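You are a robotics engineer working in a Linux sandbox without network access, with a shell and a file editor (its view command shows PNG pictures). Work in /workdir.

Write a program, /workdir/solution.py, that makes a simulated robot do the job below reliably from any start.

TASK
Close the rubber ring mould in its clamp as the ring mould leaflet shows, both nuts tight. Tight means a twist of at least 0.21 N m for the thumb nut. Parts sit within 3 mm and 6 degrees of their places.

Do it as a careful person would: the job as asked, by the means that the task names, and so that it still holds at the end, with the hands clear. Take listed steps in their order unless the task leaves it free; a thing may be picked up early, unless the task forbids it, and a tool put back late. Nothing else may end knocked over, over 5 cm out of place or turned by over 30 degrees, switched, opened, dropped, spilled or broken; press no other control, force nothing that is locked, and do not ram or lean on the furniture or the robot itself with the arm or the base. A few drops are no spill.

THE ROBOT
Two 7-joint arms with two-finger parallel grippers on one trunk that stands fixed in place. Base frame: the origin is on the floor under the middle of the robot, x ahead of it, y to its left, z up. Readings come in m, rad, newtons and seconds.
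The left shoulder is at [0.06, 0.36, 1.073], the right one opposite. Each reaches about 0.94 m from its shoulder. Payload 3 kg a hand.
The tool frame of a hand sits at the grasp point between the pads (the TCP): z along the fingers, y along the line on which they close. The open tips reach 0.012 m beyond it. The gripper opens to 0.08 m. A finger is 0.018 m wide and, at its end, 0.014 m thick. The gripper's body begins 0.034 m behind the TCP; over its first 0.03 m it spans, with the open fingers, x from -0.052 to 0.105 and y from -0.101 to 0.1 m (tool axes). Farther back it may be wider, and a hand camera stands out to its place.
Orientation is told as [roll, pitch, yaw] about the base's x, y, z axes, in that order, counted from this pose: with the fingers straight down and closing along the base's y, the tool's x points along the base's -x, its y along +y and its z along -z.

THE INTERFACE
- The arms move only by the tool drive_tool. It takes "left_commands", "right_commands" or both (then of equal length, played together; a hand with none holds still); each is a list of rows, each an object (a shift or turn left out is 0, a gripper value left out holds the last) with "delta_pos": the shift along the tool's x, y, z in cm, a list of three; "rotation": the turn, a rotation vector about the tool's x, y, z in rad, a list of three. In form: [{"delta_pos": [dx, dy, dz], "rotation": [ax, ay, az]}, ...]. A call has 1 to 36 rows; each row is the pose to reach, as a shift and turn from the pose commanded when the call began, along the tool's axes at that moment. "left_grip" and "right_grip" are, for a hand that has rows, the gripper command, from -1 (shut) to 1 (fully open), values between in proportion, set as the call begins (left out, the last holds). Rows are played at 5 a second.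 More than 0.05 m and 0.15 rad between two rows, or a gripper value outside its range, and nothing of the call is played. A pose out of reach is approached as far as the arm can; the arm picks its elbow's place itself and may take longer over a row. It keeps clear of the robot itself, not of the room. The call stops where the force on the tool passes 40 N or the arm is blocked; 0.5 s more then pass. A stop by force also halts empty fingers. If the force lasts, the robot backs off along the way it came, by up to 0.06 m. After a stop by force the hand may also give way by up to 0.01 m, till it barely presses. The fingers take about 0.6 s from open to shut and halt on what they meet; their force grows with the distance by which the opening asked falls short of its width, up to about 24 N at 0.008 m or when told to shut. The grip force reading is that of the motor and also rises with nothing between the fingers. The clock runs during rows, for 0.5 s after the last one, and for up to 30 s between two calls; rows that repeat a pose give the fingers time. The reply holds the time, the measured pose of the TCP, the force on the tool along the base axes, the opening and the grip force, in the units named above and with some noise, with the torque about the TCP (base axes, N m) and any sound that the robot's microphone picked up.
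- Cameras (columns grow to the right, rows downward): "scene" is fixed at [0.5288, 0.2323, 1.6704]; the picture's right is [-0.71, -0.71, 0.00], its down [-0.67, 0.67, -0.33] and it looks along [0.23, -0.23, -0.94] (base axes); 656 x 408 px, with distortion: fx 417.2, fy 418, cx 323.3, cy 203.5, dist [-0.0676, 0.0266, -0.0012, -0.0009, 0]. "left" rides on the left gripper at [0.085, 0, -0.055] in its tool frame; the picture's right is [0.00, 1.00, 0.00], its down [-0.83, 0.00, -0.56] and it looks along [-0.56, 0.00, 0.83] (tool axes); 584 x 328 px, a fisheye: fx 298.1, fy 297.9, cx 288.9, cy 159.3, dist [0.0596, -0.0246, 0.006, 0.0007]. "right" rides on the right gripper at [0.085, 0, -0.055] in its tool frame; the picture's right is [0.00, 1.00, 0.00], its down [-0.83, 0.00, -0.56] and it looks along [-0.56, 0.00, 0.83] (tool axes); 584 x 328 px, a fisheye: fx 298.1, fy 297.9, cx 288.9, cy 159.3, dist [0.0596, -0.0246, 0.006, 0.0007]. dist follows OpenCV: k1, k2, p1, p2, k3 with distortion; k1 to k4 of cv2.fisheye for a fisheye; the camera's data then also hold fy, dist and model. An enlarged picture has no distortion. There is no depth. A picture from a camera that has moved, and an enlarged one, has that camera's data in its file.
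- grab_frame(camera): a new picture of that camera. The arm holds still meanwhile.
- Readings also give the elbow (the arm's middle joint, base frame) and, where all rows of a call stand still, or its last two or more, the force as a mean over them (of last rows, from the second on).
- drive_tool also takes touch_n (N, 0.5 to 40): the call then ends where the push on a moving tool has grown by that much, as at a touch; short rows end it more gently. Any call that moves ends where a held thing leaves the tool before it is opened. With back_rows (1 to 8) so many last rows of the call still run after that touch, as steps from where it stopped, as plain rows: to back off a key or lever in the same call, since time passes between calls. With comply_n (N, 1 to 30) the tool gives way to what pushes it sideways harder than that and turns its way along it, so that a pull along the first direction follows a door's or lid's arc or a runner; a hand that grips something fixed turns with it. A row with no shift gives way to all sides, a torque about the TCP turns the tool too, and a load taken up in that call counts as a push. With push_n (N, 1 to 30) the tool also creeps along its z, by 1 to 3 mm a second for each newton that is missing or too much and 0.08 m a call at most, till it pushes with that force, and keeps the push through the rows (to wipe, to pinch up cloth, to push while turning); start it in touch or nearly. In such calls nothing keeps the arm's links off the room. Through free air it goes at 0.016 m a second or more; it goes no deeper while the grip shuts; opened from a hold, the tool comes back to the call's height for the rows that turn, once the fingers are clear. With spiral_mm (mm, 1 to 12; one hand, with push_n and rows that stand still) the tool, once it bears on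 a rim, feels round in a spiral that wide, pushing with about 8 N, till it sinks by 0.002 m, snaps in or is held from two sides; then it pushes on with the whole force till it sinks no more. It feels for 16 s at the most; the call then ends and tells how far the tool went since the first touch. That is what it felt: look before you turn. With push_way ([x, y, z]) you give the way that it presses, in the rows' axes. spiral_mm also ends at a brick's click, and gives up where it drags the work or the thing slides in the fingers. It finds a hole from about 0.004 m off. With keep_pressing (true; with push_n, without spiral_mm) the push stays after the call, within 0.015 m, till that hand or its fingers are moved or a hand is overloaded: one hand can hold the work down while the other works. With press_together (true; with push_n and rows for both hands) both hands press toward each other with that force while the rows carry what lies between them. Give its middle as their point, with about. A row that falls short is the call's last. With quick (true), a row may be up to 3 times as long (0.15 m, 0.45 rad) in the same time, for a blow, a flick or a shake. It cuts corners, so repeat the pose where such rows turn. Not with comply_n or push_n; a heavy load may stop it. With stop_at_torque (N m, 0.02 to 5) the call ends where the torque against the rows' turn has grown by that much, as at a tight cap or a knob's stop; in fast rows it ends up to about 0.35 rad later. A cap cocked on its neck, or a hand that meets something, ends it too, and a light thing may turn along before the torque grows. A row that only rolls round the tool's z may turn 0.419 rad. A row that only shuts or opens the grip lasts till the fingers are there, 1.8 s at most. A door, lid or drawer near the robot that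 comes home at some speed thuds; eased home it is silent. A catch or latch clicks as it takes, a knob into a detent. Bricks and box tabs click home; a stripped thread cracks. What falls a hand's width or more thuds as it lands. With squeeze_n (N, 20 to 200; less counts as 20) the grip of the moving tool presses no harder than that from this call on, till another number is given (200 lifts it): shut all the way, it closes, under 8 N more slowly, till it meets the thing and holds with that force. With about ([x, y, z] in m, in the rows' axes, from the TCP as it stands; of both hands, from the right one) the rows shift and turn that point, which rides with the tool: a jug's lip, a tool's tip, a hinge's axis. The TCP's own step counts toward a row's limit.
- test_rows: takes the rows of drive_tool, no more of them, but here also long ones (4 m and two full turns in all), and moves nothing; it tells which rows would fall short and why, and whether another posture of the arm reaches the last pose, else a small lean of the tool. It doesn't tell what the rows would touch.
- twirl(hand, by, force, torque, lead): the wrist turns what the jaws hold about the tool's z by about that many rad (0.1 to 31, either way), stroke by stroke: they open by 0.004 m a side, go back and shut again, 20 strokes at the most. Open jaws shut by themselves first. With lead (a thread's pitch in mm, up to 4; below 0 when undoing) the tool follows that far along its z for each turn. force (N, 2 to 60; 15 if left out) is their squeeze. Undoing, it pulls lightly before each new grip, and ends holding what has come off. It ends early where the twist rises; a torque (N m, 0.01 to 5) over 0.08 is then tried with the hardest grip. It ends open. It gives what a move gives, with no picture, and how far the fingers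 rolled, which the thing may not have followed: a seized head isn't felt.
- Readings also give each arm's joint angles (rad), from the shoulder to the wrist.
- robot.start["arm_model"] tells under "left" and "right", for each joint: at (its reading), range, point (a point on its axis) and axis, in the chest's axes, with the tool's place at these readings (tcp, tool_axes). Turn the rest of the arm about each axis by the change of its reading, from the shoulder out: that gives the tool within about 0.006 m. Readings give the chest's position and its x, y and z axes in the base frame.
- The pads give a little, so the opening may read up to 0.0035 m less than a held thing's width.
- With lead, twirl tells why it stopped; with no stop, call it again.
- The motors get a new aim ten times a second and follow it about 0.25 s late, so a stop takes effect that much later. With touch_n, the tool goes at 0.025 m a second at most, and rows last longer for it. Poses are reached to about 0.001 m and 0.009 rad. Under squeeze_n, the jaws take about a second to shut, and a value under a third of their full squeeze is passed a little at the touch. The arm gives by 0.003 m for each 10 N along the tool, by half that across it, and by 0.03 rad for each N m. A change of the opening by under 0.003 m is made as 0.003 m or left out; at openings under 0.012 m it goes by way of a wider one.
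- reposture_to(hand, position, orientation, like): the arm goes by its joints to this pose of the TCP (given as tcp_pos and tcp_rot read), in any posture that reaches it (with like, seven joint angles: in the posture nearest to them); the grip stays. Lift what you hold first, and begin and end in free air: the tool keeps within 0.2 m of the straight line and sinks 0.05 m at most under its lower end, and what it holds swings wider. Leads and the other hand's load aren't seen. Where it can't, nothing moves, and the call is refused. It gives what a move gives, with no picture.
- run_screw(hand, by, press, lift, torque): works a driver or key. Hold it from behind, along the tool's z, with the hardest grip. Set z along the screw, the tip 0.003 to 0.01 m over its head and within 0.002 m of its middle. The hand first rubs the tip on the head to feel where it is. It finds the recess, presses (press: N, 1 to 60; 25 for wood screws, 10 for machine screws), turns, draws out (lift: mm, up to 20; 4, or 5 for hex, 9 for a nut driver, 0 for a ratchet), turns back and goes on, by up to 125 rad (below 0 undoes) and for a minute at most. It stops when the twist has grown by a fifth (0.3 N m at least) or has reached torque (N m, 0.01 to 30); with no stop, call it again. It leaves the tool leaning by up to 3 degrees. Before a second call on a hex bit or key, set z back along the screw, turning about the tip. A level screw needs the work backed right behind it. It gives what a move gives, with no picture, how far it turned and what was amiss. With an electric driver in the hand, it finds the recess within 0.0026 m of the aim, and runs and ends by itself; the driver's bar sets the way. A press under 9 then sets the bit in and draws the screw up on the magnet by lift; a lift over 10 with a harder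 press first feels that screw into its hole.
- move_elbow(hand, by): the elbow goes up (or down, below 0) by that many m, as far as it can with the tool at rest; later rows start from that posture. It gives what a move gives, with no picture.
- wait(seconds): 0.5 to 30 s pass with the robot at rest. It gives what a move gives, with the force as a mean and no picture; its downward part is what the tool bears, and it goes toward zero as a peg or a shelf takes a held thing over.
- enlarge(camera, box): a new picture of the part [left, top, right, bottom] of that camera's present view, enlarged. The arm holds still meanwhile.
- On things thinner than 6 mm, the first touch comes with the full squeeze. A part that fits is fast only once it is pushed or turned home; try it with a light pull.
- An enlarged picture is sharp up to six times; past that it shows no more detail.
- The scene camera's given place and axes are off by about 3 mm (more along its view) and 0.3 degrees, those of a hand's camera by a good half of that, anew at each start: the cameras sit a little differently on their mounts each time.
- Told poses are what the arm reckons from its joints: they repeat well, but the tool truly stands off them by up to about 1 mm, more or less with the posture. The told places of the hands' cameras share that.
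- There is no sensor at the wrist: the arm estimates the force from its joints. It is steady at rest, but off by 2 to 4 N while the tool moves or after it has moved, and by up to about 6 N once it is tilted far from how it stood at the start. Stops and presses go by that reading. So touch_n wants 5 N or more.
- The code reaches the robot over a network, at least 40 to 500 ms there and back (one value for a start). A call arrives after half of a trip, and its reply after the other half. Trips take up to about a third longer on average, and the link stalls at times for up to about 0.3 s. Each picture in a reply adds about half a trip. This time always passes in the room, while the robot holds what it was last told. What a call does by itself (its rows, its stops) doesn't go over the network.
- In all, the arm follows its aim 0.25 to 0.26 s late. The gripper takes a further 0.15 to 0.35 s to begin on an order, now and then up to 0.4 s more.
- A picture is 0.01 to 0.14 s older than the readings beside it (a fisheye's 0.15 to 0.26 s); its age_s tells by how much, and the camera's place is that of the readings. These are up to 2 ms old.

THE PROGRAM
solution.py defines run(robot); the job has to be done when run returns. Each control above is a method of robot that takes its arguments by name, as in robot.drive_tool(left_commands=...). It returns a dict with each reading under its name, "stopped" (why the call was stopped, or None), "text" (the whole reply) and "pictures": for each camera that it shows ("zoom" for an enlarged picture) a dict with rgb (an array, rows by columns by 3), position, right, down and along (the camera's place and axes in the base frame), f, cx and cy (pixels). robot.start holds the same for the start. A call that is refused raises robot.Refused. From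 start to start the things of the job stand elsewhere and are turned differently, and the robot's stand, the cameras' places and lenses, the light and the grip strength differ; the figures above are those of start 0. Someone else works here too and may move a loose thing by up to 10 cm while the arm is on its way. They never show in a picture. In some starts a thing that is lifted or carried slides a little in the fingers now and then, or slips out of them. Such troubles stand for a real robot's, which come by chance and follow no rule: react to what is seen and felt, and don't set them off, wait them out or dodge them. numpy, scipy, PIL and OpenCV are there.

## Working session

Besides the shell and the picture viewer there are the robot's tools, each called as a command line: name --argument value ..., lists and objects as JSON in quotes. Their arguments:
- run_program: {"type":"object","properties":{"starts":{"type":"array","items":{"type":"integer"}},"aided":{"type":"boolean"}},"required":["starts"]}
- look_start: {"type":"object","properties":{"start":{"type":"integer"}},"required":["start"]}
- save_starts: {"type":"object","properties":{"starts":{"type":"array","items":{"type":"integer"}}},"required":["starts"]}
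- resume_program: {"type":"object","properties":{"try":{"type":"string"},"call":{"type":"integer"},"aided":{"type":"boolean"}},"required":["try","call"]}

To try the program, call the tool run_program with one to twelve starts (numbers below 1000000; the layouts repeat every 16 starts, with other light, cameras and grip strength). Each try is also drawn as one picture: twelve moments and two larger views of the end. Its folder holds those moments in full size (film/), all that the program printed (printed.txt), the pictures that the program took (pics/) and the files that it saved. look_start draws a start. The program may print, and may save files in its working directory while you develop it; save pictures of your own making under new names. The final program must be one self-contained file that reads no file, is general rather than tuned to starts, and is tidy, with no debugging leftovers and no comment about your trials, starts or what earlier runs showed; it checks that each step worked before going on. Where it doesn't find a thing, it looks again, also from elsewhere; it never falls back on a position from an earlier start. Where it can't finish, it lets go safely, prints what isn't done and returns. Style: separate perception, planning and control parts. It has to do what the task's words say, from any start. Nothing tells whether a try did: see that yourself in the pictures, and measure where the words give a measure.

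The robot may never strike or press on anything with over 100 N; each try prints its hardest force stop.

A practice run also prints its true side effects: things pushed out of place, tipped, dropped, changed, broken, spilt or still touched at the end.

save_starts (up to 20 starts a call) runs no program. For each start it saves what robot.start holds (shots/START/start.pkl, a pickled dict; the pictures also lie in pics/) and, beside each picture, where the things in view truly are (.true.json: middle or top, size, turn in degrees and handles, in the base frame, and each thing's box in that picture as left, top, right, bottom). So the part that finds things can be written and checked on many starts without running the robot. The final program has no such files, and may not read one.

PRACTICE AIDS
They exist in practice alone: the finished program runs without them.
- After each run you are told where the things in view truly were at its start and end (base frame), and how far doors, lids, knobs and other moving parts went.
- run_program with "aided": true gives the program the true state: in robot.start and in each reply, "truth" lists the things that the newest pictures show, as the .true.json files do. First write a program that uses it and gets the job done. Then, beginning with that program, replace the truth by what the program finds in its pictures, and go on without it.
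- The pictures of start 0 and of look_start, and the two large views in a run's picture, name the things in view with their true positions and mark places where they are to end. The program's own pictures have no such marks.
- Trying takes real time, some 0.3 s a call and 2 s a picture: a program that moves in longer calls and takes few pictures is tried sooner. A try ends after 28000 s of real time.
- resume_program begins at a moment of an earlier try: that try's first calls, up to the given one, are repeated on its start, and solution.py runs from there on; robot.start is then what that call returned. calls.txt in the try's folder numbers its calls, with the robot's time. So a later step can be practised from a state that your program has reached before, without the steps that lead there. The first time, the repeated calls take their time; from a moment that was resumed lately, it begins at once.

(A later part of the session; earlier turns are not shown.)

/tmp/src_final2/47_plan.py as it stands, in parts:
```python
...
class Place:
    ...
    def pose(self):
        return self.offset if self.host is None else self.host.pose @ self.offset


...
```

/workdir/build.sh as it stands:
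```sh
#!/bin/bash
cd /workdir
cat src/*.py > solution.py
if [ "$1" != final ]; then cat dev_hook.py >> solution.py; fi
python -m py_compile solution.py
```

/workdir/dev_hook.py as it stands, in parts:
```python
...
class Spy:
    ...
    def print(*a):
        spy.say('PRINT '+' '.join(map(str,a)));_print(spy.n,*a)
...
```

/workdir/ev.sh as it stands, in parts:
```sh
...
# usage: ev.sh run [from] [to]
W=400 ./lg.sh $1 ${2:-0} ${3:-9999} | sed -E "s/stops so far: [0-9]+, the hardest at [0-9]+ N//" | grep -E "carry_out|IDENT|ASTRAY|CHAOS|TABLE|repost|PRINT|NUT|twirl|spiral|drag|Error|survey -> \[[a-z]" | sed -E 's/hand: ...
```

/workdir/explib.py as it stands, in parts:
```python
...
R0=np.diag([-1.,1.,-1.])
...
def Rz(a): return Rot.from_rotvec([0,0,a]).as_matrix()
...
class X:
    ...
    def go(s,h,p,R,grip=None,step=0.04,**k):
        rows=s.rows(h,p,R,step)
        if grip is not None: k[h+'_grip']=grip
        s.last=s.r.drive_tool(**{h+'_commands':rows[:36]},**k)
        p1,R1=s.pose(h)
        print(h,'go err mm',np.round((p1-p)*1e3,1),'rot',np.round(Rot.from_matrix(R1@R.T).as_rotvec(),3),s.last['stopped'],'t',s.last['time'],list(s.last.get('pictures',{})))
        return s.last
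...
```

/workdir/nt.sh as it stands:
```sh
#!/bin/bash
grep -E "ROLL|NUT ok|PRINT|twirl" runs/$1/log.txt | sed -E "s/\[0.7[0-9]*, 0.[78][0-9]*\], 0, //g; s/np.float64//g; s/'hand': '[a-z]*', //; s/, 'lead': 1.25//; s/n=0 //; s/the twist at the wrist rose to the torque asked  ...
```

View /workdir/runs/057_start163/film.png

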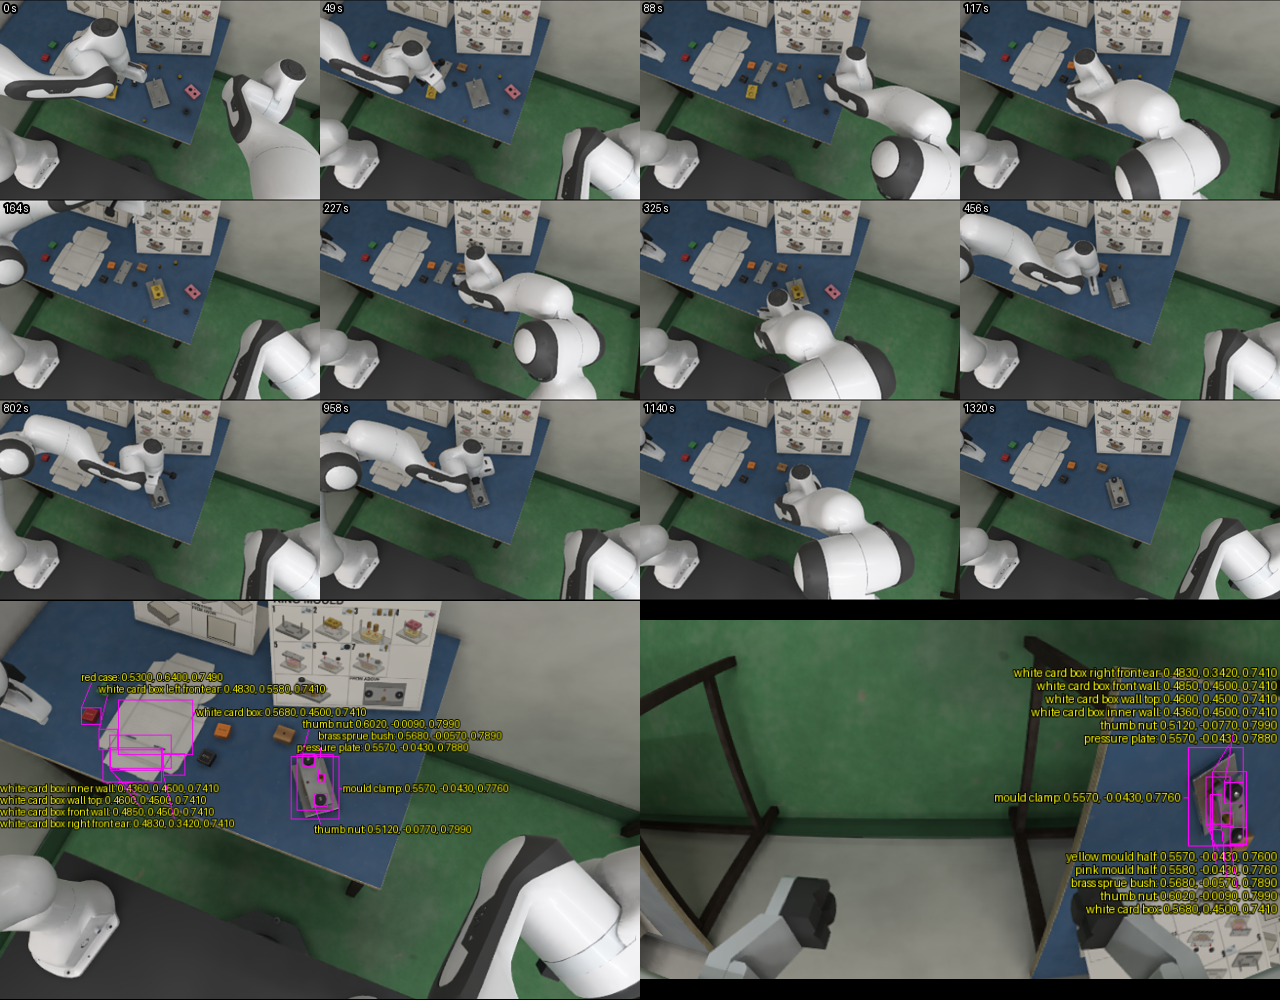

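```bash
cd /workdir; grep -n "def nut_shape" -A10 src/20_shapes.py; grep -n "def grip_yaws" -A8 src/47_plan.py
cat explib.py > solution.py; cat >> solution.py <<'F'
def run(robot):
    x=X(robot); h='right'
    def truth(cam='scene'):
        r=robot.grab_frame(camera=cam); return r['truth']
    T=truth(); nuts=[t for t in T if t['name']=='thumb nut']
    print([(t['name'],t['centre'],t['yaw']) for t in T if 'nut' in t['name'] or 'clamp' in t['name']])
    for n in nuts:
        c=np.array(n['centre']); yaw=np.radians((n['yaw']+30)%60-30)
        p=np.array([c[0],c[1],n['foot_top_z'][0]+0.016]); R=Rz(yaw)@R0
        x.go(h,p+[0,0,0.12],R,grip=0.15); x.go(h,p+[0,0,0.04],R); x.go(h,p+[0,0,0.03],R)
        x.go(h,p,R,step=0.004,touch_n=7)
        x.go(h,p,R,grip=-1)
        def show(tag):
            T=truth(h); m=min((t for t in T if t['name']=='thumb nut'),key=lambda t:np.linalg.norm(np.array(t['centre'])-c))
            k=[t['yaw'] for t in T if t['name']=='mould clamp']
            print(tag,'tool yaw %.1f'%np.degrees(x.last[h+'_tcp_rot'][2]),'Mz %.3f'%x.last[h+'_moment'][2],'w',x.last[h+'_gripper_width'],'nut yaw',m['yaw'],'clamp yaw',k)
        show('gripped'); m0=x.last[h+'_moment'][2]
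        for i in range(14):
            x.last=robot.drive_tool(**{h+'_commands':[dict(rotation=[0,0,0.012])]*3})
            show(i)
            if abs(x.last[h+'_moment'][2])>0.36 and i>2: break
        x.last=robot.drive_tool(**{h+'_commands':[dict(rotation=[0,0,0])],h+'_grip':0.15})
        q,Rq=x.pose(h); x.go(h,q+[0,0,0.1],Rq,step=0.02); show('free')
F
```

```text
118:def nut_shape():
119-    height, collar = 15 * MM, 5 * MM
120-    corners = circle(15 * MM, 0, count=12)[:, :2]
121-    edges = [polygon(corners, height), polygon(corners, collar), circle(4.22 * MM, height, count=28)]
122-    return Shape("thumb nut", "black", height, [Cylinder(14.6 * MM, collar, height), Cylinder(10 * MM, 0, collar)],
123-                 np.concatenate(edges), period=np.pi / 6, width=29 * MM, outline=corners, waist=collar + 2 * MM,
124-                 underside=(circle(10 * MM, 0), circle(4.22 * MM, 0, count=28)))
125-
126-
127-CLAMP, PLATE, BUSH, NUT = clamp_shape(), plate_shape(), bush_shape(), nut_shape()
128-RING_GROOVES, PINK_HOLES = [(12.8, STOUT_BORE), (10.54, SLIM_BORE)], [(10.04, STOUT_BORE), (7.76, SLIM_BORE), (3.18, SPRUE)]
175:def grip_yaws(shape):
176-    if shape.is_round:
177-        return ALL_YAWS
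178-    return ALL_YAWS[1::2] if shape is NUT else (0.0, np.pi)
179-
180-
181-def righting_tilts(thing):
182-    """The tool's tilts before and after it tips a toppled part; onto a narrow foot it has to be a full quarter turn."""
183-    onto_narrow_foot = thing.shape is BUSH if thing.lies else thing.shape.soft
```

```bash
cd /workdir; sed -i "s/(n\['yaw'\]+30)%60-30/(n['yaw']+30)%30-15/" solution.py; grep -n "%30" solution.py; python -m py_compile solution.py
```

```text
46:        c=np.array(n['centre']); yaw=np.radians((n['yaw']+30)%30-15)
```

resume_program --try "057_start163" --call 358 --aided true

```text
start 163: the program ran to its end; ended at 1392 s after 63 calls; force stops 0; side effects: none; picture: runs/058_start163/film.png
truly, at the start (base frame, m): mould clamp middle [0.559, -0.043, 0.776], turned 38.0 degrees; yellow mould half middle [0.479, 0.184, 0.748], turned -167.0 degrees; pink mould half middle [0.632, -0.213, 0.748], turned 62.0 degrees; pressure plate middle [0.608, 0.179, 0.744], turned 179.0 degrees; slim brass core middle [0.396, -0.037, 0.751], turned -170.0 degrees; stout brass core middle [0.689, -0.122, 0.751], turned 23.0 degrees; brass sprue bush middle [0.703, -0.001, 0.757], turned 166.0 degrees; thumb nut middle [0.564, 0.09, 0.747], turned 109.0 degrees; thumb nut middle [0.519, -0.217, 0.747], turned 164.0 degrees; bush block middle [0.67, 0.09, 0.75], turned -90.0 degrees; black case middle [0.53, 0.26, 0.749], turned -94.0 degrees; orange case middle [0.62, 0.255, 0.749], turned -82.0 degrees; white card box right front ear middle [0.483, 0.342, 0.741], turned to -0.0 degrees (shut 90.0, open 0.0); white card box right side middle [0.568, 0.342, 0.741], turned to 0.0 degrees (shut 90.0, open 0.0); white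 card box right back ear middle [0.651, 0.342, 0.741], turned to 0.0 degrees (shut 90.0, open 0.0)
truly, at the end (base frame, m): mould clamp middle [0.556, -0.043, 0.776], turned 37.0 degrees; yellow mould half middle [0.557, -0.042, 0.76], turned 37.0 degrees; pink mould half middle [0.557, -0.042, 0.776], turned 37.0 degrees; pressure plate middle [0.557, -0.042, 0.788], turned 37.0 degrees; slim brass core middle [0.543, -0.052, 0.771], turned -164.0 degrees; stout brass core middle [0.57, -0.033, 0.771], turned 29.0 degrees; brass sprue bush middle [0.567, -0.056, 0.789], turned 174.0 degrees; thumb nut middle [0.511, -0.077, 0.799], turned -12.0 degrees; thumb nut middle [0.601, -0.009, 0.799], turned 104.0 degrees; bush block middle [0.67, 0.09, 0.75], turned -90.0 degrees; orange case middle [0.62, 0.255, 0.749], turned -82.0 degrees; ring mould leaflet middle [0.909, -0.01, 0.873], turned -71.0 degrees; black case middle [0.53, 0.26, 0.749], turned -94.0 degrees; white card box inner wall middle [0.436, 0.45, 0.741], turned to 0.0 degrees (shut 90.0, open 0.0); white card box wall top middle [0.46, 0.45, 0.741], turned to -0.0 degrees (shut 90.0, open 0.0); white card box front wall middle [0.485, 0.45, 0.741], turned to -0.0 degrees (shut 90.0, open 0.0)
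truly, parts that move: white card box right front ear turns from 90 (shut) to 0 (open) degrees: -0 at the start, -0 to -0 on the way, -0 at the end; white card box right side turns from 90 (shut) to 0 (open) degrees: 0 at the start, 0 to 0 on the way, 0 at the end; white card box right back ear turns from 90 (shut) to 0 (open) degrees: 0 at the start, 0 to 0 on the way, 0 at the end; white card box inner wall turns from 90 (shut) to 0 (open) degrees: 0 at the start, 0 to 0 on the way, 0 at the end; white card box wall top turns from 90 (shut) to 0 (open) degrees: -0 at the start, -0 to -0 on the way, -0 at the end; white card box front wall turns from 90 (shut) to 0 (open) degrees: -0 at the start, -0 to -0 on the way, -0 at the end; white card box left front ear turns from 90 (shut) to 0 (open) degrees: -0 at the start, -0 to -0 on the way, -0 at the end; white card box right lid wing turns from 90 (shut) to 0 (open) degrees: 0 at the start, 0 to 0 on the way, 0 at the end
    -0.002 -0.   ] None t 1325.2 []
right go err mm [ 0.2 -1.2 -0.8] rot [ 0.    -0.002 -0.001] None t 1326.3 []
right go err mm [-0.2  0.2 -0.3] rot [ 0.009  0.001 -0.002] None t 1328.7 []
right go err mm [0.1 0.2 0.3] rot [-0.003  0.004  0.009] None t 1330.7 []
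gripped tool yaw 5.5 Mz -0.070 w 0.0281 nut yaw -10.0 clamp yaw [37.0]
0 tool yaw 5.2 Mz -0.010 w 0.0279 nut yaw -11.0 clamp yaw [37.0]
1 tool yaw 4.6 Mz 0.010 w 0.0279 nut yaw -12.0 clamp yaw [37.0]
2 tool yaw 4.0 Mz 0.270 w 0.0279 nut yaw -12.0 clamp yaw [37.0]
3 tool yaw 3.0 Mz 0.040 w 0.0279 nut yaw -13.0 clamp yaw [37.0]
4 tool yaw 2.7 Mz 0.240 w 0.0279 nut yaw -13.0 clamp yaw [37.0]
5 tool yaw 1.9 Mz 0.340 w 0.0279 nut yaw -14.0 clamp yaw [37.0]
6 tool yaw 1.3 Mz 0.350 w 0.0281 nut yaw -14.0 clamp yaw [37.0]
7 tool yaw 0.4 Mz 0.400 w 0.0281 nut yaw -14.0 clamp yaw [37.0]
right go err mm [-0.3  0.  -0.6] rot [-0.    -0.002 -0.   ] None t 1351.9 []
free tool yaw -0.3 Mz -0.100 w 0.0461 nut yaw -14.0 clamp yaw [37.0]
right go err mm [ 0.3 -0.4  0.1] rot [-0.002  0.002  0.003] None t 1353.9 []
right go err mm [-0.2  1.5 -0.2] rot [0.    0.    0.003] None t 1355.3 []
right go err mm [ 0.4 -1.  -0.6] rot [ 0.     0.    -0.005] None t 1356.4 []
right go err mm [-0.3 -0.4  0.7] rot [-0.002 -0.     0.003] None t 1358.8 []
right go err mm [ 0.6 -0.6  0.1] rot [-0.002  0.    -0.007] None t 1360.5 []
gripped tool yaw -0.4 Mz -0.250 w 0.0279 nut yaw 105.0 clamp yaw [37.0]
0 tool yaw -1.0 Mz -0.130 w 0.0279 nut yaw 106.0 clamp yaw [37.0]
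1 tool yaw -1.7 Mz -0.160 w 0.0277 nut yaw 106.0 clamp yaw [37.0]
2 tool yaw -2.5 Mz -0.190 w 0.0275 nut yaw 106.0 clamp yaw [37.0]
3 tool yaw -3.2 Mz -0.120 w 0.0274 nut yaw 107.0 clamp yaw [37.0]
4 tool yaw -3.6 Mz -0.090 w 0.0272 nut yaw 107.0 clamp yaw [37.0]
5 tool yaw -4.1 Mz 0.170 w 0.0272 nut yaw 107.0 clamp yaw [37.0]
6 tool yaw -4.7 Mz 0.010 w 0.0272 nut yaw 107.0 clamp yaw [37.0]
7 tool yaw -5.3 Mz 0.220 w 0.0272 nut yaw 107.0 clamp yaw [37.0]
8 tool yaw -5.9 Mz 0.020 w 0.0272 nut yaw 106.0 clamp yaw [37.0]
9 tool yaw -6.9 Mz 0.090 w 0.027 nut yaw 106.0 clamp yaw [37.0]
10 tool yaw -7.3 Mz 0.090 w 0.0272 nut yaw 105.0 clamp yaw [37.0]
11 tool yaw -8.2 Mz 0.120 w 0.0272 nut yaw 105.0 clamp yaw [37.0]
12 tool yaw -8.6 Mz 0.180 w 0.0272 nut yaw 104.0 clamp yaw [37.0]
13 tool yaw -9.5 Mz 0.240 w 0.0272 nut yaw 104.0 clamp yaw [37.0]
right go err mm [ 0.3 -1.2 -0.6] rot [0. 0. 0.] None t 1391.5 []
free tool yaw -9.6 Mz -0.170 w 0.0462 nut yaw 104.0 clamp yaw [37.0]
```

```bash
cd /workdir; ./build.sh final; cmp solution.py /tmp/solution_final2.py && echo restored; head -8 runs/058_start163/printed.txt; ls runs/*/log.txt | tail -12; for r in 055_start102 055_start111; do echo == $r; ./nt.sh $r; done
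```

```text
restored
[('mould clamp', [0.557, -0.043, 0.776], 37.0), ('thumb nut', [0.512, -0.077, 0.799], -10.0), ('thumb nut', [0.602, -0.009, 0.799], 105.0)]
right go err mm [-1.2  0.6  0.3] rot [-0.004 -0.    -0.001] None t 1323.7 []
right go err mm [0.4 1.3 0.8] rot [ 0.    -0.002 -0.   ] None t 1325.2 []
right go err mm [ 0.2 -1.2 -0.8] rot [ 0.    -0.002 -0.001] None t 1326.3 []
right go err mm [-0.2  0.2 -0.3] rot [ 0.009  0.001 -0.002] None t 1328.7 []
right go err mm [0.1 0.2 0.3] rot [-0.003  0.004  0.009] None t 1330.7 []
gripped tool yaw 5.5 Mz -0.070 w 0.0281 nut yaw -10.0 clamp yaw [37.0]
0 tool yaw 5.2 Mz -0.010 w 0.0279 nut yaw -11.0 clamp yaw [37.0]
runs/049_start126/log.txt
runs/049_start127/log.txt
runs/049_start128/log.txt
runs/049_start130/log.txt
runs/049_start131/log.txt
runs/051_start150/log.txt
runs/055_start102/log.txt
runs/055_start111/log.txt
runs/055_start127/log.txt
runs/055_start128/log.txt
runs/055_start150/log.txt
runs/055_start95/log.txt
== 055_start102
 76   217 PRINT EXC KeyboardInterrupt('cap')
== 055_start111
 76   195 PRINT EXC KeyboardInterrupt('cap')
```

```bash
cd /workdir; for f in $(grep -l "thumb'" runs/*/log.txt | tail -6); do r=$(basename $(dirname $f)); echo == $r; grep -E "NUT ok|PRINT|twirl" $f | sed -E "s/\[0.7[0-9]*, 0.[78][0-9]*\], 0, //g; s/np.float64//g; s/'hand': '[a-z]*', //; s/, 'lead': 1.25//; s/n=0 //; s/the twist at the wrist rose to the torque asked for/ROSE/" | cut -c1-330 | tail -18; done
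```

```text
== 035_start67
198   768   twirl r {'by': 3.5, 'torque': 0.42, 'force': 60} p=[604.   -9.5 807.4] F=[1.7 0.6 1.1] Mz=-0.12 w=45.0 j3=0.33 j7=-1.52 ez=1.26 | fingers rolled: 1.187 strokes: 2 stopped: ROSE
201   775     NUT ok=True play=0.02 [('press', 38.0), ('thumb', 64.0), ('thumb', 141.0)]
204   792   twirl r {'by': 3.5, 'torque': 0.42, 'force': 60} p=[515.3 -78.2 808.3] F=[ 0.8 -0.7 -0.6] Mz=-0.19 w=43.1 j3=0.02 j7=0.27 ez=1.33 | fingers rolled: 0.192 strokes: 2 stopped: ROSE
207   800     NUT ok=True play=-0.02 [('press', 38.0), ('thumb', 65.0), ('thumb', 130.0)]
210   816   twirl r {'by': 3.5, 'torque': 0.42, 'force': 60} p=[602.8  -9.6 807.3] F=[-0.3  0.7  0.9] Mz=-0.21 w=43.6 j3=0.39 j7=-1.76 ez=1.26 | fingers rolled: 0.192 strokes: 2 stopped: ROSE
213   822     NUT ok=True play=-0.08 [('press', 38.0), ('thumb', 41.0), ('thumb', 130.0)]
216   839   twirl r {'by': 3.5, 'torque': 0.42, 'force': 60} p=[514.5 -78.  808.6] F=[ 1.3 -0.4  2.9] Mz=-0.23 w=43.1 j3=0.12 j7=-0.10 ez=1.33 | fingers rolled: 0.192 strokes: 2 stopped: ROSE
219   846     NUT ok=True play=0.12 [('press', 38.0), ('thumb', 41.0), ('thumb', 111.0)]
222   864   twirl r {'by': 3.5, 'torque': 0.5, 'force': 60} p=[602.9 -10.1 807.2] F=[2.1 1.4 0.4] Mz=-0.31 w=45.1 j3=0.41 j7=-1.79 ez=1.26 | fingers rolled: 0.384 strokes: 2 stopped: ROSE
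225   872     NUT ok=True play=0.05 [('press', 38.0), ('thumb', 38.0), ('thumb', 111.0)]
228   888   twirl r {'by': 3.5, 'torque': 0.5, 'force': 60} p=[513.2 -78.2 808. ] F=[1.1 1.1 0.6] Mz=-0.08 w=43.2 j3=0.12 j7=-0.03 ez=1.33 | fingers rolled: 0.017 strokes: 2 stopped: ROSE
231   896     NUT ok=True play=0.21 [('press', 37.0), ('thumb', 38.0), ('thumb', 108.0)]
241   920     NUT ok=True play=0.04 [('press', 37.0), ('thumb', 33.0), ('thumb', 108.0)]
251   939     NUT ok=True play=-0.11 [('press', 37.0), ('thumb', 33.0), ('thumb', 106.0)]
261   957     NUT ok=True play=-0.02 [('press', 37.0), ('thumb', 32.0), ('thumb', 106.0)]
271   975     NUT ok=True play=0.01 [('press', 37.0), ('thumb', 33.0), ('thumb', 105.0)]
281  1002     NUT ok=True play=0.05 [('press', 36.0), ('thumb', 27.0), ('thumb', 105.0)]
291  1020     NUT ok=True play=-0.15 [('press', 36.0), ('thumb', 27.0), ('thumb', 103.0)]
== 038_start83
 49   118 PRINT Set back: the part slipped out of the fingers.
102   238 PRINT Set back: the part slipped out of the fingers.
170   391 PRINT Set back: the part slipped out of the fingers.
227   528 PRINT Set back: the part slipped out of the fingers.
317   758 PRINT Set back: the part slipped out of the fingers.
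353   851 PRINT Set back: the part slipped out of the fingers.
404   967 PRINT Set back: the part slipped out of the fingers.
431  1038     NUT ok=True play=7.51 [('press', [0.86, 0.869], 0, 38.0)]
433  1041 PRINT Set back: the thumb nut is not where it was.
449  1078     NUT ok=False play=7.38 [('press', [0.86, 0.869], 0, 38.0)]
499  1212 PRINT Set back: the thumb nut is not where it was.
528  1293     NUT ok=False play=7.42 [('press', 39.0), ('thumb', 169.0)]
551  1350 PRINT Set back: the thumb nut was not found.
551  1350 PRINT EXC KeyboardInterrupt('stuck')
== 039_start82
533  1498   twirl l {'by': (4.53), 'force': 15.0, 'torque': 0.08} p=[563.9  89.8 806. ] F=[ 0.6 -0.3 -0.6] Mz=0.19 w=42.5/0 j3=0.56 j7=-1.85 ez=1.29 | fingers rolled: 4.538 strokes: 5
536  1504     NUT ok=True play=0.70 [('press', [0.784, 0.792], 180, -75.0), ('thumb', 1.0), ('thumb', 156.0)]
539  1540   twirl l {'by': (4.52), 'force': 15.0, 'torque': 0.08} p=[564.2  89.9 807.4] F=[ 0.1 -0.8 -1.4] Mz=0.13 w=44.5/0 j3=0.36 j7=-0.75 ez=1.30 | fingers rolled: 4.102 strokes: 4 stopped: ROSE
543  1551     NUT ok=True play=1.17 [('press', [0.784, 0.793], 179, -75.0), ('thumb', 117.0), ('thumb', 156.0)]
546  1585   twirl r {'by': (9.39), 'force': 60.0, 'torque': 0.2} p=[592.7 -19.3 808.2] F=[-0.3 -0.1 -0.3] Mz=-0.13 w=44.9/0 j3=0.18 j7=-0.16 ez=1.28 | fingers rolled: 4.73 strokes: 4 stopped: ROSE
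550  1595     NUT ok=True play=0.11 [('press', [0.784, 0.792], 180, -75.0), ('thumb', 117.0), ('thumb', -135.0)]
553  1612   twirl l {'by': (4.07), 'force': 60.0, 'torque': 0.45} p=[563.7  90.2 807.4] F=[-0.1 -0.5 -0.4] Mz=0.28 w=43.2/0 j3=0.40 j7=-0.75 ez=1.30 | fingers rolled: 0.035 strokes: 2 stopped: ROSE
557  1623     NUT ok=True play=0.30 [('press', [0.784, 0.792], 180, -75.0), ('thumb', 117.0), ('thumb', -135.0)]
560  1642   twirl r {'by': (5.03), 'force': 60.0, 'torque': 0.45} p=[592.7 -19.6 806.8] F=[ 1.  -0.2  0.6] Mz=-0.07 w=43.2/0 j3=0.24 j7=-1.52 ez=1.27 | fingers rolled: 0.716 strokes: 2 stopped: ROSE
563  1650     NUT ok=True play=0.23 [('press', [0.784, 0.792], 180, -75.0), ('thumb', 117.0), ('thumb', -163.0)]
566  1668   twirl r {'by': (4.66), 'force': 60.0, 'torque': 0.45} p=[562.5  88.6 807.7] F=[ 0.   0.2 -0.3] Mz=-0.02 w=45.2/0 j3=-0.24 j7=1.31 ez=1.25 | fingers rolled: 0.384 strokes: 2 stopped: ROSE
569  1677     NUT ok=True play=0.41 [('press', [0.784, 0.792], 180, -75.0), ('thumb', 116.0), ('thumb', -163.0)]
572  1696   twirl r {'by': (5.58), 'force': 60.0, 'torque': 0.45} p=[591.  -19.9 808.1] F=[ 0.3  0.7 -0.3] Mz=-0.18 w=43.2/0 j3=0.26 j7=-1.42 ez=1.28 | fingers rolled: 0.855 strokes: 2 stopped: ROSE
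576  1707     NUT ok=True play=0.30 [('press', [0.784, 0.792], 180, -75.0), ('thumb', 116.0), ('thumb', -168.0)]
619  1806 PRINT Set back: the part slipped out of the fingers.
665  1908 PRINT Set back: the sprue bush is not where it was.
713  2011 PRINT Set back: the sprue bush cannot be brought to its place.
798  2199 PRINT The mould is closed and both nuts are tight.
== 039_start88
408  1207   twirl r {'by': 31.0, 'force': 15.0, 'torque': 0.08} p=[545.  -42.8 813.8] F=[-1.3 -0.4 -0.3] Mz=0.07 w=45.7/0 j3=-0.49 j7=2.07 ez=1.30 | fingers rolled: 13.439 strokes: 7
409  1280   twirl r {'by': (19.4), 'force': 15.0, 'torque': 0.08} p=[545.1 -42.4 812. ] F=[-1.3 -0.4 -1.4] Mz=-0.16 w=43.3/0 j3=-0.48 j7=2.07 ez=1.30 | fingers rolled: 15.708 strokes: 6
410  1326   twirl r {'by': (3.69), 'force': 15.0, 'torque': 0.08} p=[545.4 -42.  811.5] F=[-0.9 -0.6 -1.3] Mz=-0.12 w=42.3/0 j3=0.09 j7=-0.17 ez=1.31 | fingers rolled: 3.7 strokes: 6
413  1331     NUT ok=True play=0.65 [('press', 67.0), ('thumb', -68.0), ('thumb', -111.0)]
416  1377   twirl r {'by': (4.3), 'force': 15.0, 'torque': 0.08} p=[545.  -42.4 809. ] F=[ 0.3 -1.4 -1. ] Mz=-0.12 w=45.4/0 j3=-0.03 j7=0.54 ez=1.31 | fingers rolled: 4.294 strokes: 6
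419  1386     NUT ok=True play=0.44 [('press', 67.0), ('thumb', 46.0), ('thumb', -112.0)]
422  1406   twirl r {'by': (5.72), 'force': 60.0, 'torque': 0.2} p=[588.4  60.5 808.7] F=[ 0.2 -0.3 -0.7] Mz=-0.01 w=43.2/0 j3=0.47 j7=-1.97 ez=1.24 | fingers rolled: 0.733 strokes: 2 stopped: ROSE
425  1413     NUT ok=True play=-0.03 [('press', 67.0), ('thumb', 46.0), ('thumb', -171.0)]
428  1435   twirl r {'by': 3.52, 'force': 60.0, 'torque': 0.45} p=[544.6 -42.7 807.8] F=[-0.3  0.5 -0.9] Mz=-0.03 w=43.2/0 j3=-0.19 j7=1.36 ez=1.30 | fingers rolled: 1.606 strokes: 3 stopped: ROSE
432  1446     NUT ok=True play=0.39 [('press', 66.0), ('thumb', -29.0), ('thumb', -171.0)]
435  1465   twirl r {'by': (5.47), 'force': 60.0, 'torque': 0.45} p=[589.2  60.2 808. ] F=[ 0.9  0.8 -0.3] Mz=0.03 w=43.2/0 j3=0.38 j7=-1.55 ez=1.24 | fingers rolled: 0.367 strokes: 2 stopped: ROSE
438  1471     NUT ok=True play=-0.18 [('press', 66.0), ('thumb', -28.0), ('thumb', 163.0)]
441  1490   twirl r {'by': 3.52, 'force': 60.0, 'torque': 0.45} p=[544.7 -42.1 808.3] F=[ 0.7 -0.6  0.7] Mz=-0.04 w=43.2/0 j3=0.08 j7=0.05 ez=1.31 | fingers rolled: 0.035 strokes: 2 stopped: ROSE
444  1498     NUT ok=True play=0.37 [('press', 66.0), ('thumb', -34.0), ('thumb', 163.0)]
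447  1516   twirl r {'by': (5.38), 'force': 60.0, 'torque': 0.45} p=[589.1  59.9 808.7] F=[-1.3 -0.1  0.6] Mz=-0.14 w=43.2/0 j3=0.47 j7=-1.91 ez=1.24 | fingers rolled: 0.017 strokes: 2 stopped: ROSE
450  1522     NUT ok=True play=-0.08 [('press', 66.0), ('thumb', -34.0), ('thumb', 150.0)]
460  1540 PRINT Set back: the part slipped out of the fingers.
523  1704 PRINT The mould is closed and both nuts are tight.
== 039_start91
3387  8272 PRINT Set back: the sprue bush does not go home.
3431  8387 PRINT Planning anew: the sprue bush lies otherwise than was planned for.
3541  8615 PRINT Set back: the sprue bush does not go home.
3650  8850 PRINT Set back: the sprue bush does not go home.
3694  8958 PRINT Planning anew: the sprue bush lies otherwise than was planned for.
3798  9172 PRINT Set back: the sprue bush does not go home.
3966  9543 PRINT Set back: the sprue bush does not go home.
4075  9777 PRINT Set back: the sprue bush does not go home.
4228 10121 PRINT Set back: the sprue bush does not go home.
4365 10405 PRINT Set back: the sprue bush does not go home.
4522 10770 PRINT Set back: the sprue bush does not go home.
4554 10877 PRINT Set back: the sprue bush is not where it was.
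4582 10946 PRINT Planning anew: the sprue bush lies otherwise than was planned for.
4663 11107 PRINT Set back: the sprue bush does not go home.
4706 11220 PRINT Planning anew: the sprue bush lies otherwise than was planned for.
4816 11459 PRINT Set back: the sprue bush does not go home.
4936 11736 PRINT Set back: the sprue bush does not go home.
4943 11758 PRINT Not done: the sprue bush is not in its place.
== 039_start92
656  1744   twirl r {'by': (15.42), 'force': 15.0, 'torque': 0.08} p=[ 696.7 -136.3  809.3] F=[-0.1 -0.4 -0.6] Mz=0.03 w=42.5/0 j3=-0.26 j7=1.67 ez=1.25 | fingers rolled: 15.411 strokes: 6
659  1753     NUT ok=True play=0.77 [('press', -88.0), ('thumb', 28.0), ('thumb', -27.0)]
662  1778   twirl r {'by': (4.86), 'force': 15.0, 'torque': 0.08} p=[ 696.3 -136.7  807.9] F=[-0.5 -0.4 -0.7] Mz=-0.16 w=44.4/0 j3=0.01 j7=0.25 ez=1.25 | fingers rolled: 4.852 strokes: 3
667  1790     NUT ok=True play=1.48 [('press', -88.0), ('thumb', 117.0), ('thumb', -27.0)]
670  1833   twirl l {'by': (10.97), 'force': 60.0, 'torque': 0.2} p=[692.3 -24.8 807.6] F=[0.4 1.1 1.5] Mz=0.29 w=44.2/0 j3=0.10 j7=-0.35 ez=1.19 | fingers rolled: 6.091 strokes: 5 stopped: ROSE
675  1846     NUT ok=True play=0.09 [('press', -88.0), ('thumb', 117.0), ('thumb', -33.0)]
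678  1868   twirl r {'by': (3.99), 'force': 60.0, 'torque': 0.45} p=[ 696.4 -136.7  807.7] F=[-2.1 -1.6  0.3] Mz=-0.03 w=43.2/0 j3=0.04 j7=0.24 ez=1.25 | fingers rolled: 2.531 strokes: 3 stopped: ROSE
681  1872     NUT ok=True play=-0.18 [('press', -88.0), ('thumb', -14.0), ('thumb', -33.0)]
684  1910   twirl r {'by': 3.52, 'force': 60.0, 'torque': 0.45} p=[692.  -24.4 806.8] F=[-1.6 -0.1 -0.6] Mz=-0.01 w=43.2/0 j3=0.34 j7=-0.96 ez=1.21 | fingers rolled: 1.204 strokes: 4 stopped: ROSE
687  1914     NUT ok=True play=-0.22 [('press', -88.0), ('thumb', -14.0), ('thumb', -64.0)]
690  1937   twirl r {'by': 3.52, 'force': 60.0, 'torque': 0.45} p=[ 695.4 -136.6  808.5] F=[ 1.1 -1.1 -0.5] Mz=-0.02 w=43.4/0 j3=-0.21 j7=1.41 ez=1.25 | fingers rolled: 3.526 strokes: 3
693  1946     NUT ok=True play=-0.30 [('press', -89.0), ('thumb', -43.0), ('thumb', -64.0)]
696  1963   twirl r {'by': 3.52, 'force': 60.0, 'torque': 0.32} p=[ 693.9 -135.7  808.5] F=[-1.1 -0.6  0.9] Mz=0.02 w=45.1/0 j3=0.20 j7=-0.74 ez=1.25 | fingers rolled: 0.384 strokes: 2 stopped: ROSE
700  1974     NUT ok=True play=0.50 [('press', -89.0), ('thumb', -43.0), ('thumb', -65.0)]
703  1990   twirl l {'by': (6.02), 'force': 60.0, 'torque': 0.45} p=[691.  -24.4 808.3] F=[-2.7  2.1  1.5] Mz=0.19 w=43.2/0 j3=0.46 j7=-0.76 ez=1.18 | fingers rolled: 0.035 strokes: 2 stopped: ROSE
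707  2001     NUT ok=True play=-0.20 [('press', -89.0), ('thumb', -43.0), ('thumb', -65.0)]
731  2047 PRINT Set back: the part slipped out of the fingers.
796  2191 PRINT The mould is closed and both nuts are tight.
```

```bash
cd /workdir; cat explib.py > solution.py; cat >> solution.py <<'F'
def run(robot):
    x=X(robot); h='right'
    import io,contextlib
    def go(*a,**k):
        with contextlib.redirect_stdout(io.StringIO()): x.go(h,*a,**k)
    def truth(cam='scene'): return robot.grab_frame(camera=cam)['truth']
    nuts=[t for t in truth() if t['name']=='thumb nut']
    for n in nuts:
        c=np.array(n['centre']); yaw=np.radians((n['yaw']+30)%30-15-30)
        p=np.array([c[0],c[1],n['foot_top_z'][0]+0.016]); R=Rz(yaw)@R0
        go(p+[0,0,0.12],R,grip=0.15); go(p+[0,0,0.04],R); go(p+[0,0,0.03],R)
        go(p,R,step=0.004,touch_n=7); go(p,R,grip=-1)
        def angle():
            m=min((t for t in truth(h) if t['name']=='thumb nut'),key=lambda t:np.linalg.norm(np.array(t['centre'])-c))
            return (m['yaw']-n['yaw']+180)%360-180
        x.last=robot.drive_tool(**{h+'_commands':[dict(rotation=[0,0,-0.06*(i+1)]) for i in range(32)]})
        print('nut',c,'left by the program at',n['yaw'],'backed off by',angle())
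        out=[]
        for i in range(26):
            x.last=robot.drive_tool(**{h+'_commands':[dict(rotation=[0,0,0.03*(j+1)]) for j in range(4)]})
            M=[x.last[h+'_moment'][2]]
            for _ in range(3): x.last=robot.wait(seconds=0.5); M.append(x.last[h+'_moment'][2])
            out.append((int(angle()),round(float(np.mean(M)),2)))
            if out[-1][0]<=-3: break
        print(out)
        x.last=robot.drive_tool(**{h+'_commands':[dict(rotation=[0,0,0])],h+'_grip':0.15})
        q,Rq=x.pose(h); go(q+[0,0,0.1],Rq,step=0.02); print('free',angle())
F
python -m py_compile solution.py
```

```text
(no output)
```

resume_program --try "057_start163" --call 358 --aided true

```text
start 163: the program ran to its end; ended at 1525 s after 151 calls; force stops 0; side effects: none; picture: runs/059_start163/film.png
truly, at the start (base frame, m): mould clamp middle [0.559, -0.043, 0.776], turned 38.0 degrees; yellow mould half middle [0.479, 0.184, 0.748], turned -167.0 degrees; pink mould half middle [0.632, -0.213, 0.748], turned 62.0 degrees; pressure plate middle [0.608, 0.179, 0.744], turned 179.0 degrees; slim brass core middle [0.396, -0.037, 0.751], turned -170.0 degrees; stout brass core middle [0.689, -0.122, 0.751], turned 23.0 degrees; brass sprue bush middle [0.703, -0.001, 0.757], turned 166.0 degrees; thumb nut middle [0.564, 0.09, 0.747], turned 109.0 degrees; thumb nut middle [0.519, -0.217, 0.747], turned 164.0 degrees; bush block middle [0.67, 0.09, 0.75], turned -90.0 degrees; black case middle [0.53, 0.26, 0.749], turned -94.0 degrees; orange case middle [0.62, 0.255, 0.749], turned -82.0 degrees; white card box right front ear middle [0.483, 0.342, 0.741], turned to -0.0 degrees (shut 90.0, open 0.0); white card box right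 side middle [0.568, 0.342, 0.741], turned to 0.0 degrees (shut 90.0, open 0.0); white card box right back ear middle [0.651, 0.342, 0.741], turned to 0.0 degrees (shut 90.0, open 0.0)
truly, at the end (base frame, m): mould clamp middle [0.555, -0.043, 0.776], turned 37.0 degrees; yellow mould half middle [0.556, -0.043, 0.76], turned 37.0 degrees; pink mould half middle [0.556, -0.042, 0.776], turned 37.0 degrees; pressure plate middle [0.556, -0.042, 0.788], turned 37.0 degrees; brass sprue bush middle [0.566, -0.056, 0.789], turned 174.0 degrees; thumb nut middle [0.51, -0.076, 0.799], turned -12.0 degrees; thumb nut middle [0.6, -0.009, 0.799], turned 98.0 degrees; bush block middle [0.67, 0.09, 0.75], turned -90.0 degrees; orange case middle [0.62, 0.255, 0.749], turned -82.0 degrees; ring mould leaflet middle [0.909, -0.01, 0.873], turned -71.0 degrees; black case middle [0.53, 0.26, 0.749], turned -94.0 degrees; white card box inner wall middle [0.436, 0.45, 0.741], turned to 0.0 degrees (shut 90.0, open 0.0); white card box wall top middle [0.46, 0.45, 0.741], turned to -0.0 degrees (shut 90.0, open 0.0); white card box front wall middle [0.485, 0.45, 0.741], turned to -0.0 degrees (shut 90.0, open 0.0); white card box left front ear middle [0.483, 0.558, 0.741], turned to -0.0 degrees (shut 90.0, open 0.0); white card box right front ear middle [0.483, 0.342, 0.741], turned to -0.0 degrees (shut 90.0, open 0.0)
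truly, parts that move: white card box right front ear turns from 90 (shut) to 0 (open) degrees: -0 at the start, -0 to -0 on the way, -0 at the end; white card box right side turns from 90 (shut) to 0 (open) degrees: 0 at the start, 0 to 0 on the way, 0 at the end; white card box right back ear turns from 90 (shut) to 0 (open) degrees: 0 at the start, 0 to 0 on the way, 0 at the end; white card box inner wall turns from 90 (shut) to 0 (open) degrees: 0 at the start, 0 to 0 on the way, 0 at the end; white card box wall top turns from 90 (shut) to 0 (open) degrees: -0 at the start, -0 to -0 on the way, -0 at the end; white card box front wall turns from 90 (shut) to 0 (open) degrees: -0 at the start, -0 to -0 on the way, -0 at the end; white card box left front ear turns from 90 (shut) to 0 (open) degrees: -0 at the start, -0 to -0 on the way, -0 at the end; white card box left side turns from 90 (shut) to 0 (open) degrees: 0 at the start, 0 to 0 on the way, 0 at the end
nut [ 0.512 -0.077  0.799] left by the program at -10.0 backed off by 4.0
[(2, -0.06), (2, -0.12), (3, -0.17), (2, 0.31), (1, 0.21), (1, 0.18), (1, 0.01), (1, -0.04), (1, -0.11), (1, -0.16), (0, 0.45), (-6, 0.42)]
free -6.0
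nut [ 0.602 -0.009  0.799] left by the program at 105.0 backed off by 86.0
[(80, -0.03), (73, -0.03), (66, 0.04), (60, -0.06), (53, -0.05), (46, 0.0), (39, 0.03), (33, 0.1), (26, 0.04), (20, -0.06), (13, 0.05), (6, 0.08), (-1, 0.2), (-7, 0.26)]
free -7.0
```

```bash
cd /workdir; ./build.sh final; cmp solution.py /tmp/solution_final2.py && echo restored
```

```text
restored
```

```bash
cd /workdir; cat > /tmp/expA.py <<'F'
def run(robot):
    x=X(robot); h='right'
    import io,contextlib
    def go(*a,**k):
        with contextlib.redirect_stdout(io.StringIO()): x.go(h,*a,**k)
    def truth(cam='scene'): return robot.grab_frame(camera=cam)['truth']
    def roll(a,n=1,**k):
        x.last=robot.drive_tool(**{h+'_commands':[dict(rotation=[0,0,a*(j+1)/n]) for j in range(n)]},**k); return x.last[h+'_moment'][2]
    nuts=[t for t in truth() if t['name']=='thumb nut']
    print(nuts[0])
    for n in nuts[::-1]:
        c=np.array(n['centre']); yaw=np.radians((n['yaw']+30)%30-15)
        p=np.array([c[0],c[1],n['foot_top_z'][0]+0.016]); R=Rz(yaw)@R0
        go(p+[0,0,0.12],R,grip=0.15); go(p+[0,0,0.04],R); go(p+[0,0,0.03],R)
        go(p,R,step=0.004,touch_n=7)
        B=[roll(0.025) for _ in range(24)]; print('baseline',np.round(np.mean(B),3),np.round(np.std(B),3),B)
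        go(p,R); go(p,R,grip=-1)
        def angle():
            T=truth(h)
            m=min((t for t in T if t['name']=='thumb nut'),key=lambda t:np.linalg.norm(np.array(t['centre'])-c))
            return int((m['yaw']-n['yaw']+180)%360-180),[int(t['yaw']) for t in T if t['name']=='mould clamp'][0]
        out=[]
        for i in range(44):
            m=roll(0.025); out.append('%d/%d %.2f %.1f'%(*angle(),m,x.last[h+'_gripper_width']*1e3))
        print(' | '.join(out)); print(x.last['text'][-300:])
        roll(0,**{h+'_grip':0.15}); print('opened',x.last[h+'_moment'])
        q,Rq=x.pose(h); go(q+[0,0,0.1],Rq,step=0.02); print('free',angle())
F
cat explib.py /tmp/expA.py > solution.py; python -m py_compile solution.py
```

```text
(no output)
```

resume_program --try "057_start163" --call 358 --aided true

```text
start 163: the program ran to its end; ended at 1542 s after 243 calls; force stops 0; side effects: none; picture: runs/060_start163/film.png
truly, at the start (base frame, m): mould clamp middle [0.559, -0.043, 0.776], turned 38.0 degrees; yellow mould half middle [0.479, 0.184, 0.748], turned -167.0 degrees; pink mould half middle [0.632, -0.213, 0.748], turned 62.0 degrees; pressure plate middle [0.608, 0.179, 0.744], turned 179.0 degrees; slim brass core middle [0.396, -0.037, 0.751], turned -170.0 degrees; stout brass core middle [0.689, -0.122, 0.751], turned 23.0 degrees; brass sprue bush middle [0.703, -0.001, 0.757], turned 166.0 degrees; thumb nut middle [0.564, 0.09, 0.747], turned 109.0 degrees; thumb nut middle [0.519, -0.217, 0.747], turned 164.0 degrees; bush block middle [0.67, 0.09, 0.75], turned -90.0 degrees; black case middle [0.53, 0.26, 0.749], turned -94.0 degrees; orange case middle [0.62, 0.255, 0.749], turned -82.0 degrees; white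 card box right front ear middle [0.483, 0.342, 0.741], turned to -0.0 degrees (shut 90.0, open 0.0); white card box right side middle [0.568, 0.342, 0.741], turned to 0.0 degrees (shut 90.0, open 0.0); white card box right back ear middle [0.651, 0.342, 0.741], turned to 0.0 degrees (shut 90.0, open 0.0)
truly, at the end (base frame, m): mould clamp middle [0.554, -0.041, 0.776], turned 35.0 degrees; yellow mould half middle [0.555, -0.041, 0.76], turned 35.0 degrees; pink mould half middle [0.555, -0.04, 0.776], turned 35.0 degrees; pressure plate middle [0.555, -0.041, 0.788], turned 35.0 degrees; brass sprue bush middle [0.566, -0.054, 0.789], turned 171.0 degrees; thumb nut middle [0.508, -0.073, 0.799], turned -28.0 degrees; thumb nut middle [0.6, -0.009, 0.799], turned 88.0 degrees; bush block middle [0.67, 0.09, 0.75], turned -90.0 degrees; white card box inner wall middle [0.436, 0.45, 0.741], turned to 0.0 degrees (shut 90.0, open 0.0); white card box wall top middle [0.46, 0.45, 0.741], turned to -0.0 degrees (shut 90.0, open 0.0); white card box front wall middle [0.485, 0.45, 0.741], turned to -0.0 degrees (shut 90.0, open 0.0); white card box left front ear middle [0.483, 0.558, 0.741], turned to -0.0 degrees (shut 90.0, open 0.0); black case middle [0.53, 0.26, 0.749], turned -94.0 degrees; white card box right front ear middle [0.483, 0.342, 0.741], turned to -0.0 degrees (shut 90.0, open 0.0); orange case middle [0.62, 0.255, 0.749], turned -82.0 degrees; red case middle [0.53, 0.64, 0.749], turned -85.0 degrees
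truly, parts that move: white card box right front ear turns from 90 (shut) to 0 (open) degrees: -0 at the start, -0 to -0 on the way, -0 at the end; white card box right side turns from 90 (shut) to 0 (open) degrees: 0 at the start, 0 to 0 on the way, 0 at the end; white card box right back ear turns from 90 (shut) to 0 (open) degrees: 0 at the start, 0 to 0 on the way, 0 at the end; white card box inner wall turns from 90 (shut) to 0 (open) degrees: 0 at the start, 0 to 0 on the way, 0 at the end; white card box wall top turns from 90 (shut) to 0 (open) degrees: -0 at the start, -0 to -0 on the way, -0 at the end; white card box front wall turns from 90 (shut) to 0 (open) degrees: -0 at the start, -0 to -0 on the way, -0 at the end; white card box left front ear turns from 90 (shut) to 0 (open) degrees: -0 at the start, -0 to -0 on the way, -0 at the end; white card box left side turns from 90 (shut) to 0 (open) degrees: 0 at the start, 0 to 0 on the way, 0 at the end
, -0.07, -0.13]
1/37 -0.07 27.7 | 1/37 -0.14 27.5 | 1/37 -0.04 27.2 | 1/37 0.11 27.2 | 1/37 0.09 27.2 | 0/37 0.32 27.2 | -1/37 0.07 27.2 | -2/37 0.09 27.2 | -3/37 0.23 27.2 | -5/37 0.23 27.2 | -6/37 0.63 27.2 | -7/37 0.62 27.2 | -8/37 0.65 27.4 | -9/37 0.72 27.4 | -10/37 0.49 27.4 | -11/37 0.60 27.5 | -11/37 0.55 27.7 | -11/37 0.58 27.9 | -12/37 0.38 28.1 | -13/37 0.56 28.1 | -13/37 0.52 28.2 | -14/37 0.61 28.2 | -14/37 0.62 28.6 | -14/37 0.56 28.7 | -14/37 0.56 28.7 | -14/37 0.39 28.9 | -14/37 0.39 28.9 | -14/37 0.39 29.1 | -15/37 0.25 29.1 | -15/37 0.38 29.1 | -15/37 0.36 29.1 | -15/37 0.32 29.1 | -15/37 0.27 29.1 | -16/37 0.06 29.1 | -16/37 0.22 29.1 | -16/37 0.13 29.1 | -16/37 0.17 28.9 | -16/37 0.17 28.7 | -16/37 0.16 28.7 | -16/37 0.08 28.6 | -16/37 0.05 28.4 | -16/37 0.05 28.2 | -16/37 0.06 28.1 |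 -16/37 -0.10 27.7
force: 34.3
right_joint angles: [0.209, 0.716, 0.389, 1.813, -0.405, 0.693, 1.927]
right_elbow: [0.3119, -0.2742, 1.2619]
right joints allow a turn about the tool's z of: [0.873, -5.934]
chest position: [-0.0001, -0.0002, 1.0731]
chest axes: [[1.0, 0.0, 0.0001], [0.0, 1.0, 0.0], [-0.0001, 0.0, 1.0]]
opened [0.03, -0.31, -0.03]
free (-15, 37)
baseline -0.002 0.05 [0.0, -0.04, -0.03, -0.04, -0.02, 0.02, 0.04, 0.07, 0.08, 0.0, 0.02, -0.03, 0.0, -0.08, -0.08, -0.09, -0.03, -0.02, 0.01, -0.03, 0.01, 0.01, 0.06, 0.12]
1/37 0.20 28.2 | 0/37 0.17 28.2 | -1/37 0.45 28.4 | -2/37 0.05 28.6 | -3/37 0.40 28.6 | -3/37 0.42 28.6 | -4/37 0.38 28.7 | -4/37 0.28 28.7 | -4/37 0.30 28.9 | -4/37 0.30 29.1 | -4/37 0.29 29.1 | -5/37 0.26 29.1 | -6/37 0.04 29.1 | -7/37 0.04 29.1 | -7/37 0.24 29.1 | -7/37 0.24 29.1 | -7/37 0.21 29.1 | -7/37 0.16 29.1 | -8/37 0.09 29.1 | -8/37 0.12 29.1 | -9/37 0.10 28.9 | -9/37 0.15 28.9 | -9/37 0.15 28.7 | -9/37 -0.04 28.6 | -9/37 0.07 28.6 | -9/37 0.04 28.4 | -9/36 0.01 28.1 | -9/36 0.01 27.9 | -9/36 -0.05 27.7 | -8/36 -0.15 27.4 | -8/36 0.04 27.2 | -9/36 -0.02 27.2 | -9/36 0.25 27.0 | -10/36 0.13 27.0 | -11/36 0.46 27.0 | -11/36 0.50 27.0 | -13/36 0.30 27.0 | -14/35 0.06 27.0 | -15/35 0.26 27.2 | -15/35 0.48 27.4 | -15/35 0.51 27.5 | -16/35 0.37 27.5 | -17/35 0.19 27.7 | -18/35 0.43 27.9
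35.4
right_joint angles: [0.188, 0.459, 0.339, 2.258, -0.323, 0.473, 1.778]
right_elbow: [0.2608, -0.2942, 1.3221]
right joints allow a turn about the tool's z of: [1.222, -5.934]
chest position: [-0.0001, -0.0003, 1.0731]
chest axes: [[1.0, 0.0, 0.0001], [0.0, 1.0, 0.0001], [-0.0001, -0.0001, 1.0]]
opened [-0.02, -0.12, -0.11]
free (-18, 35)
```

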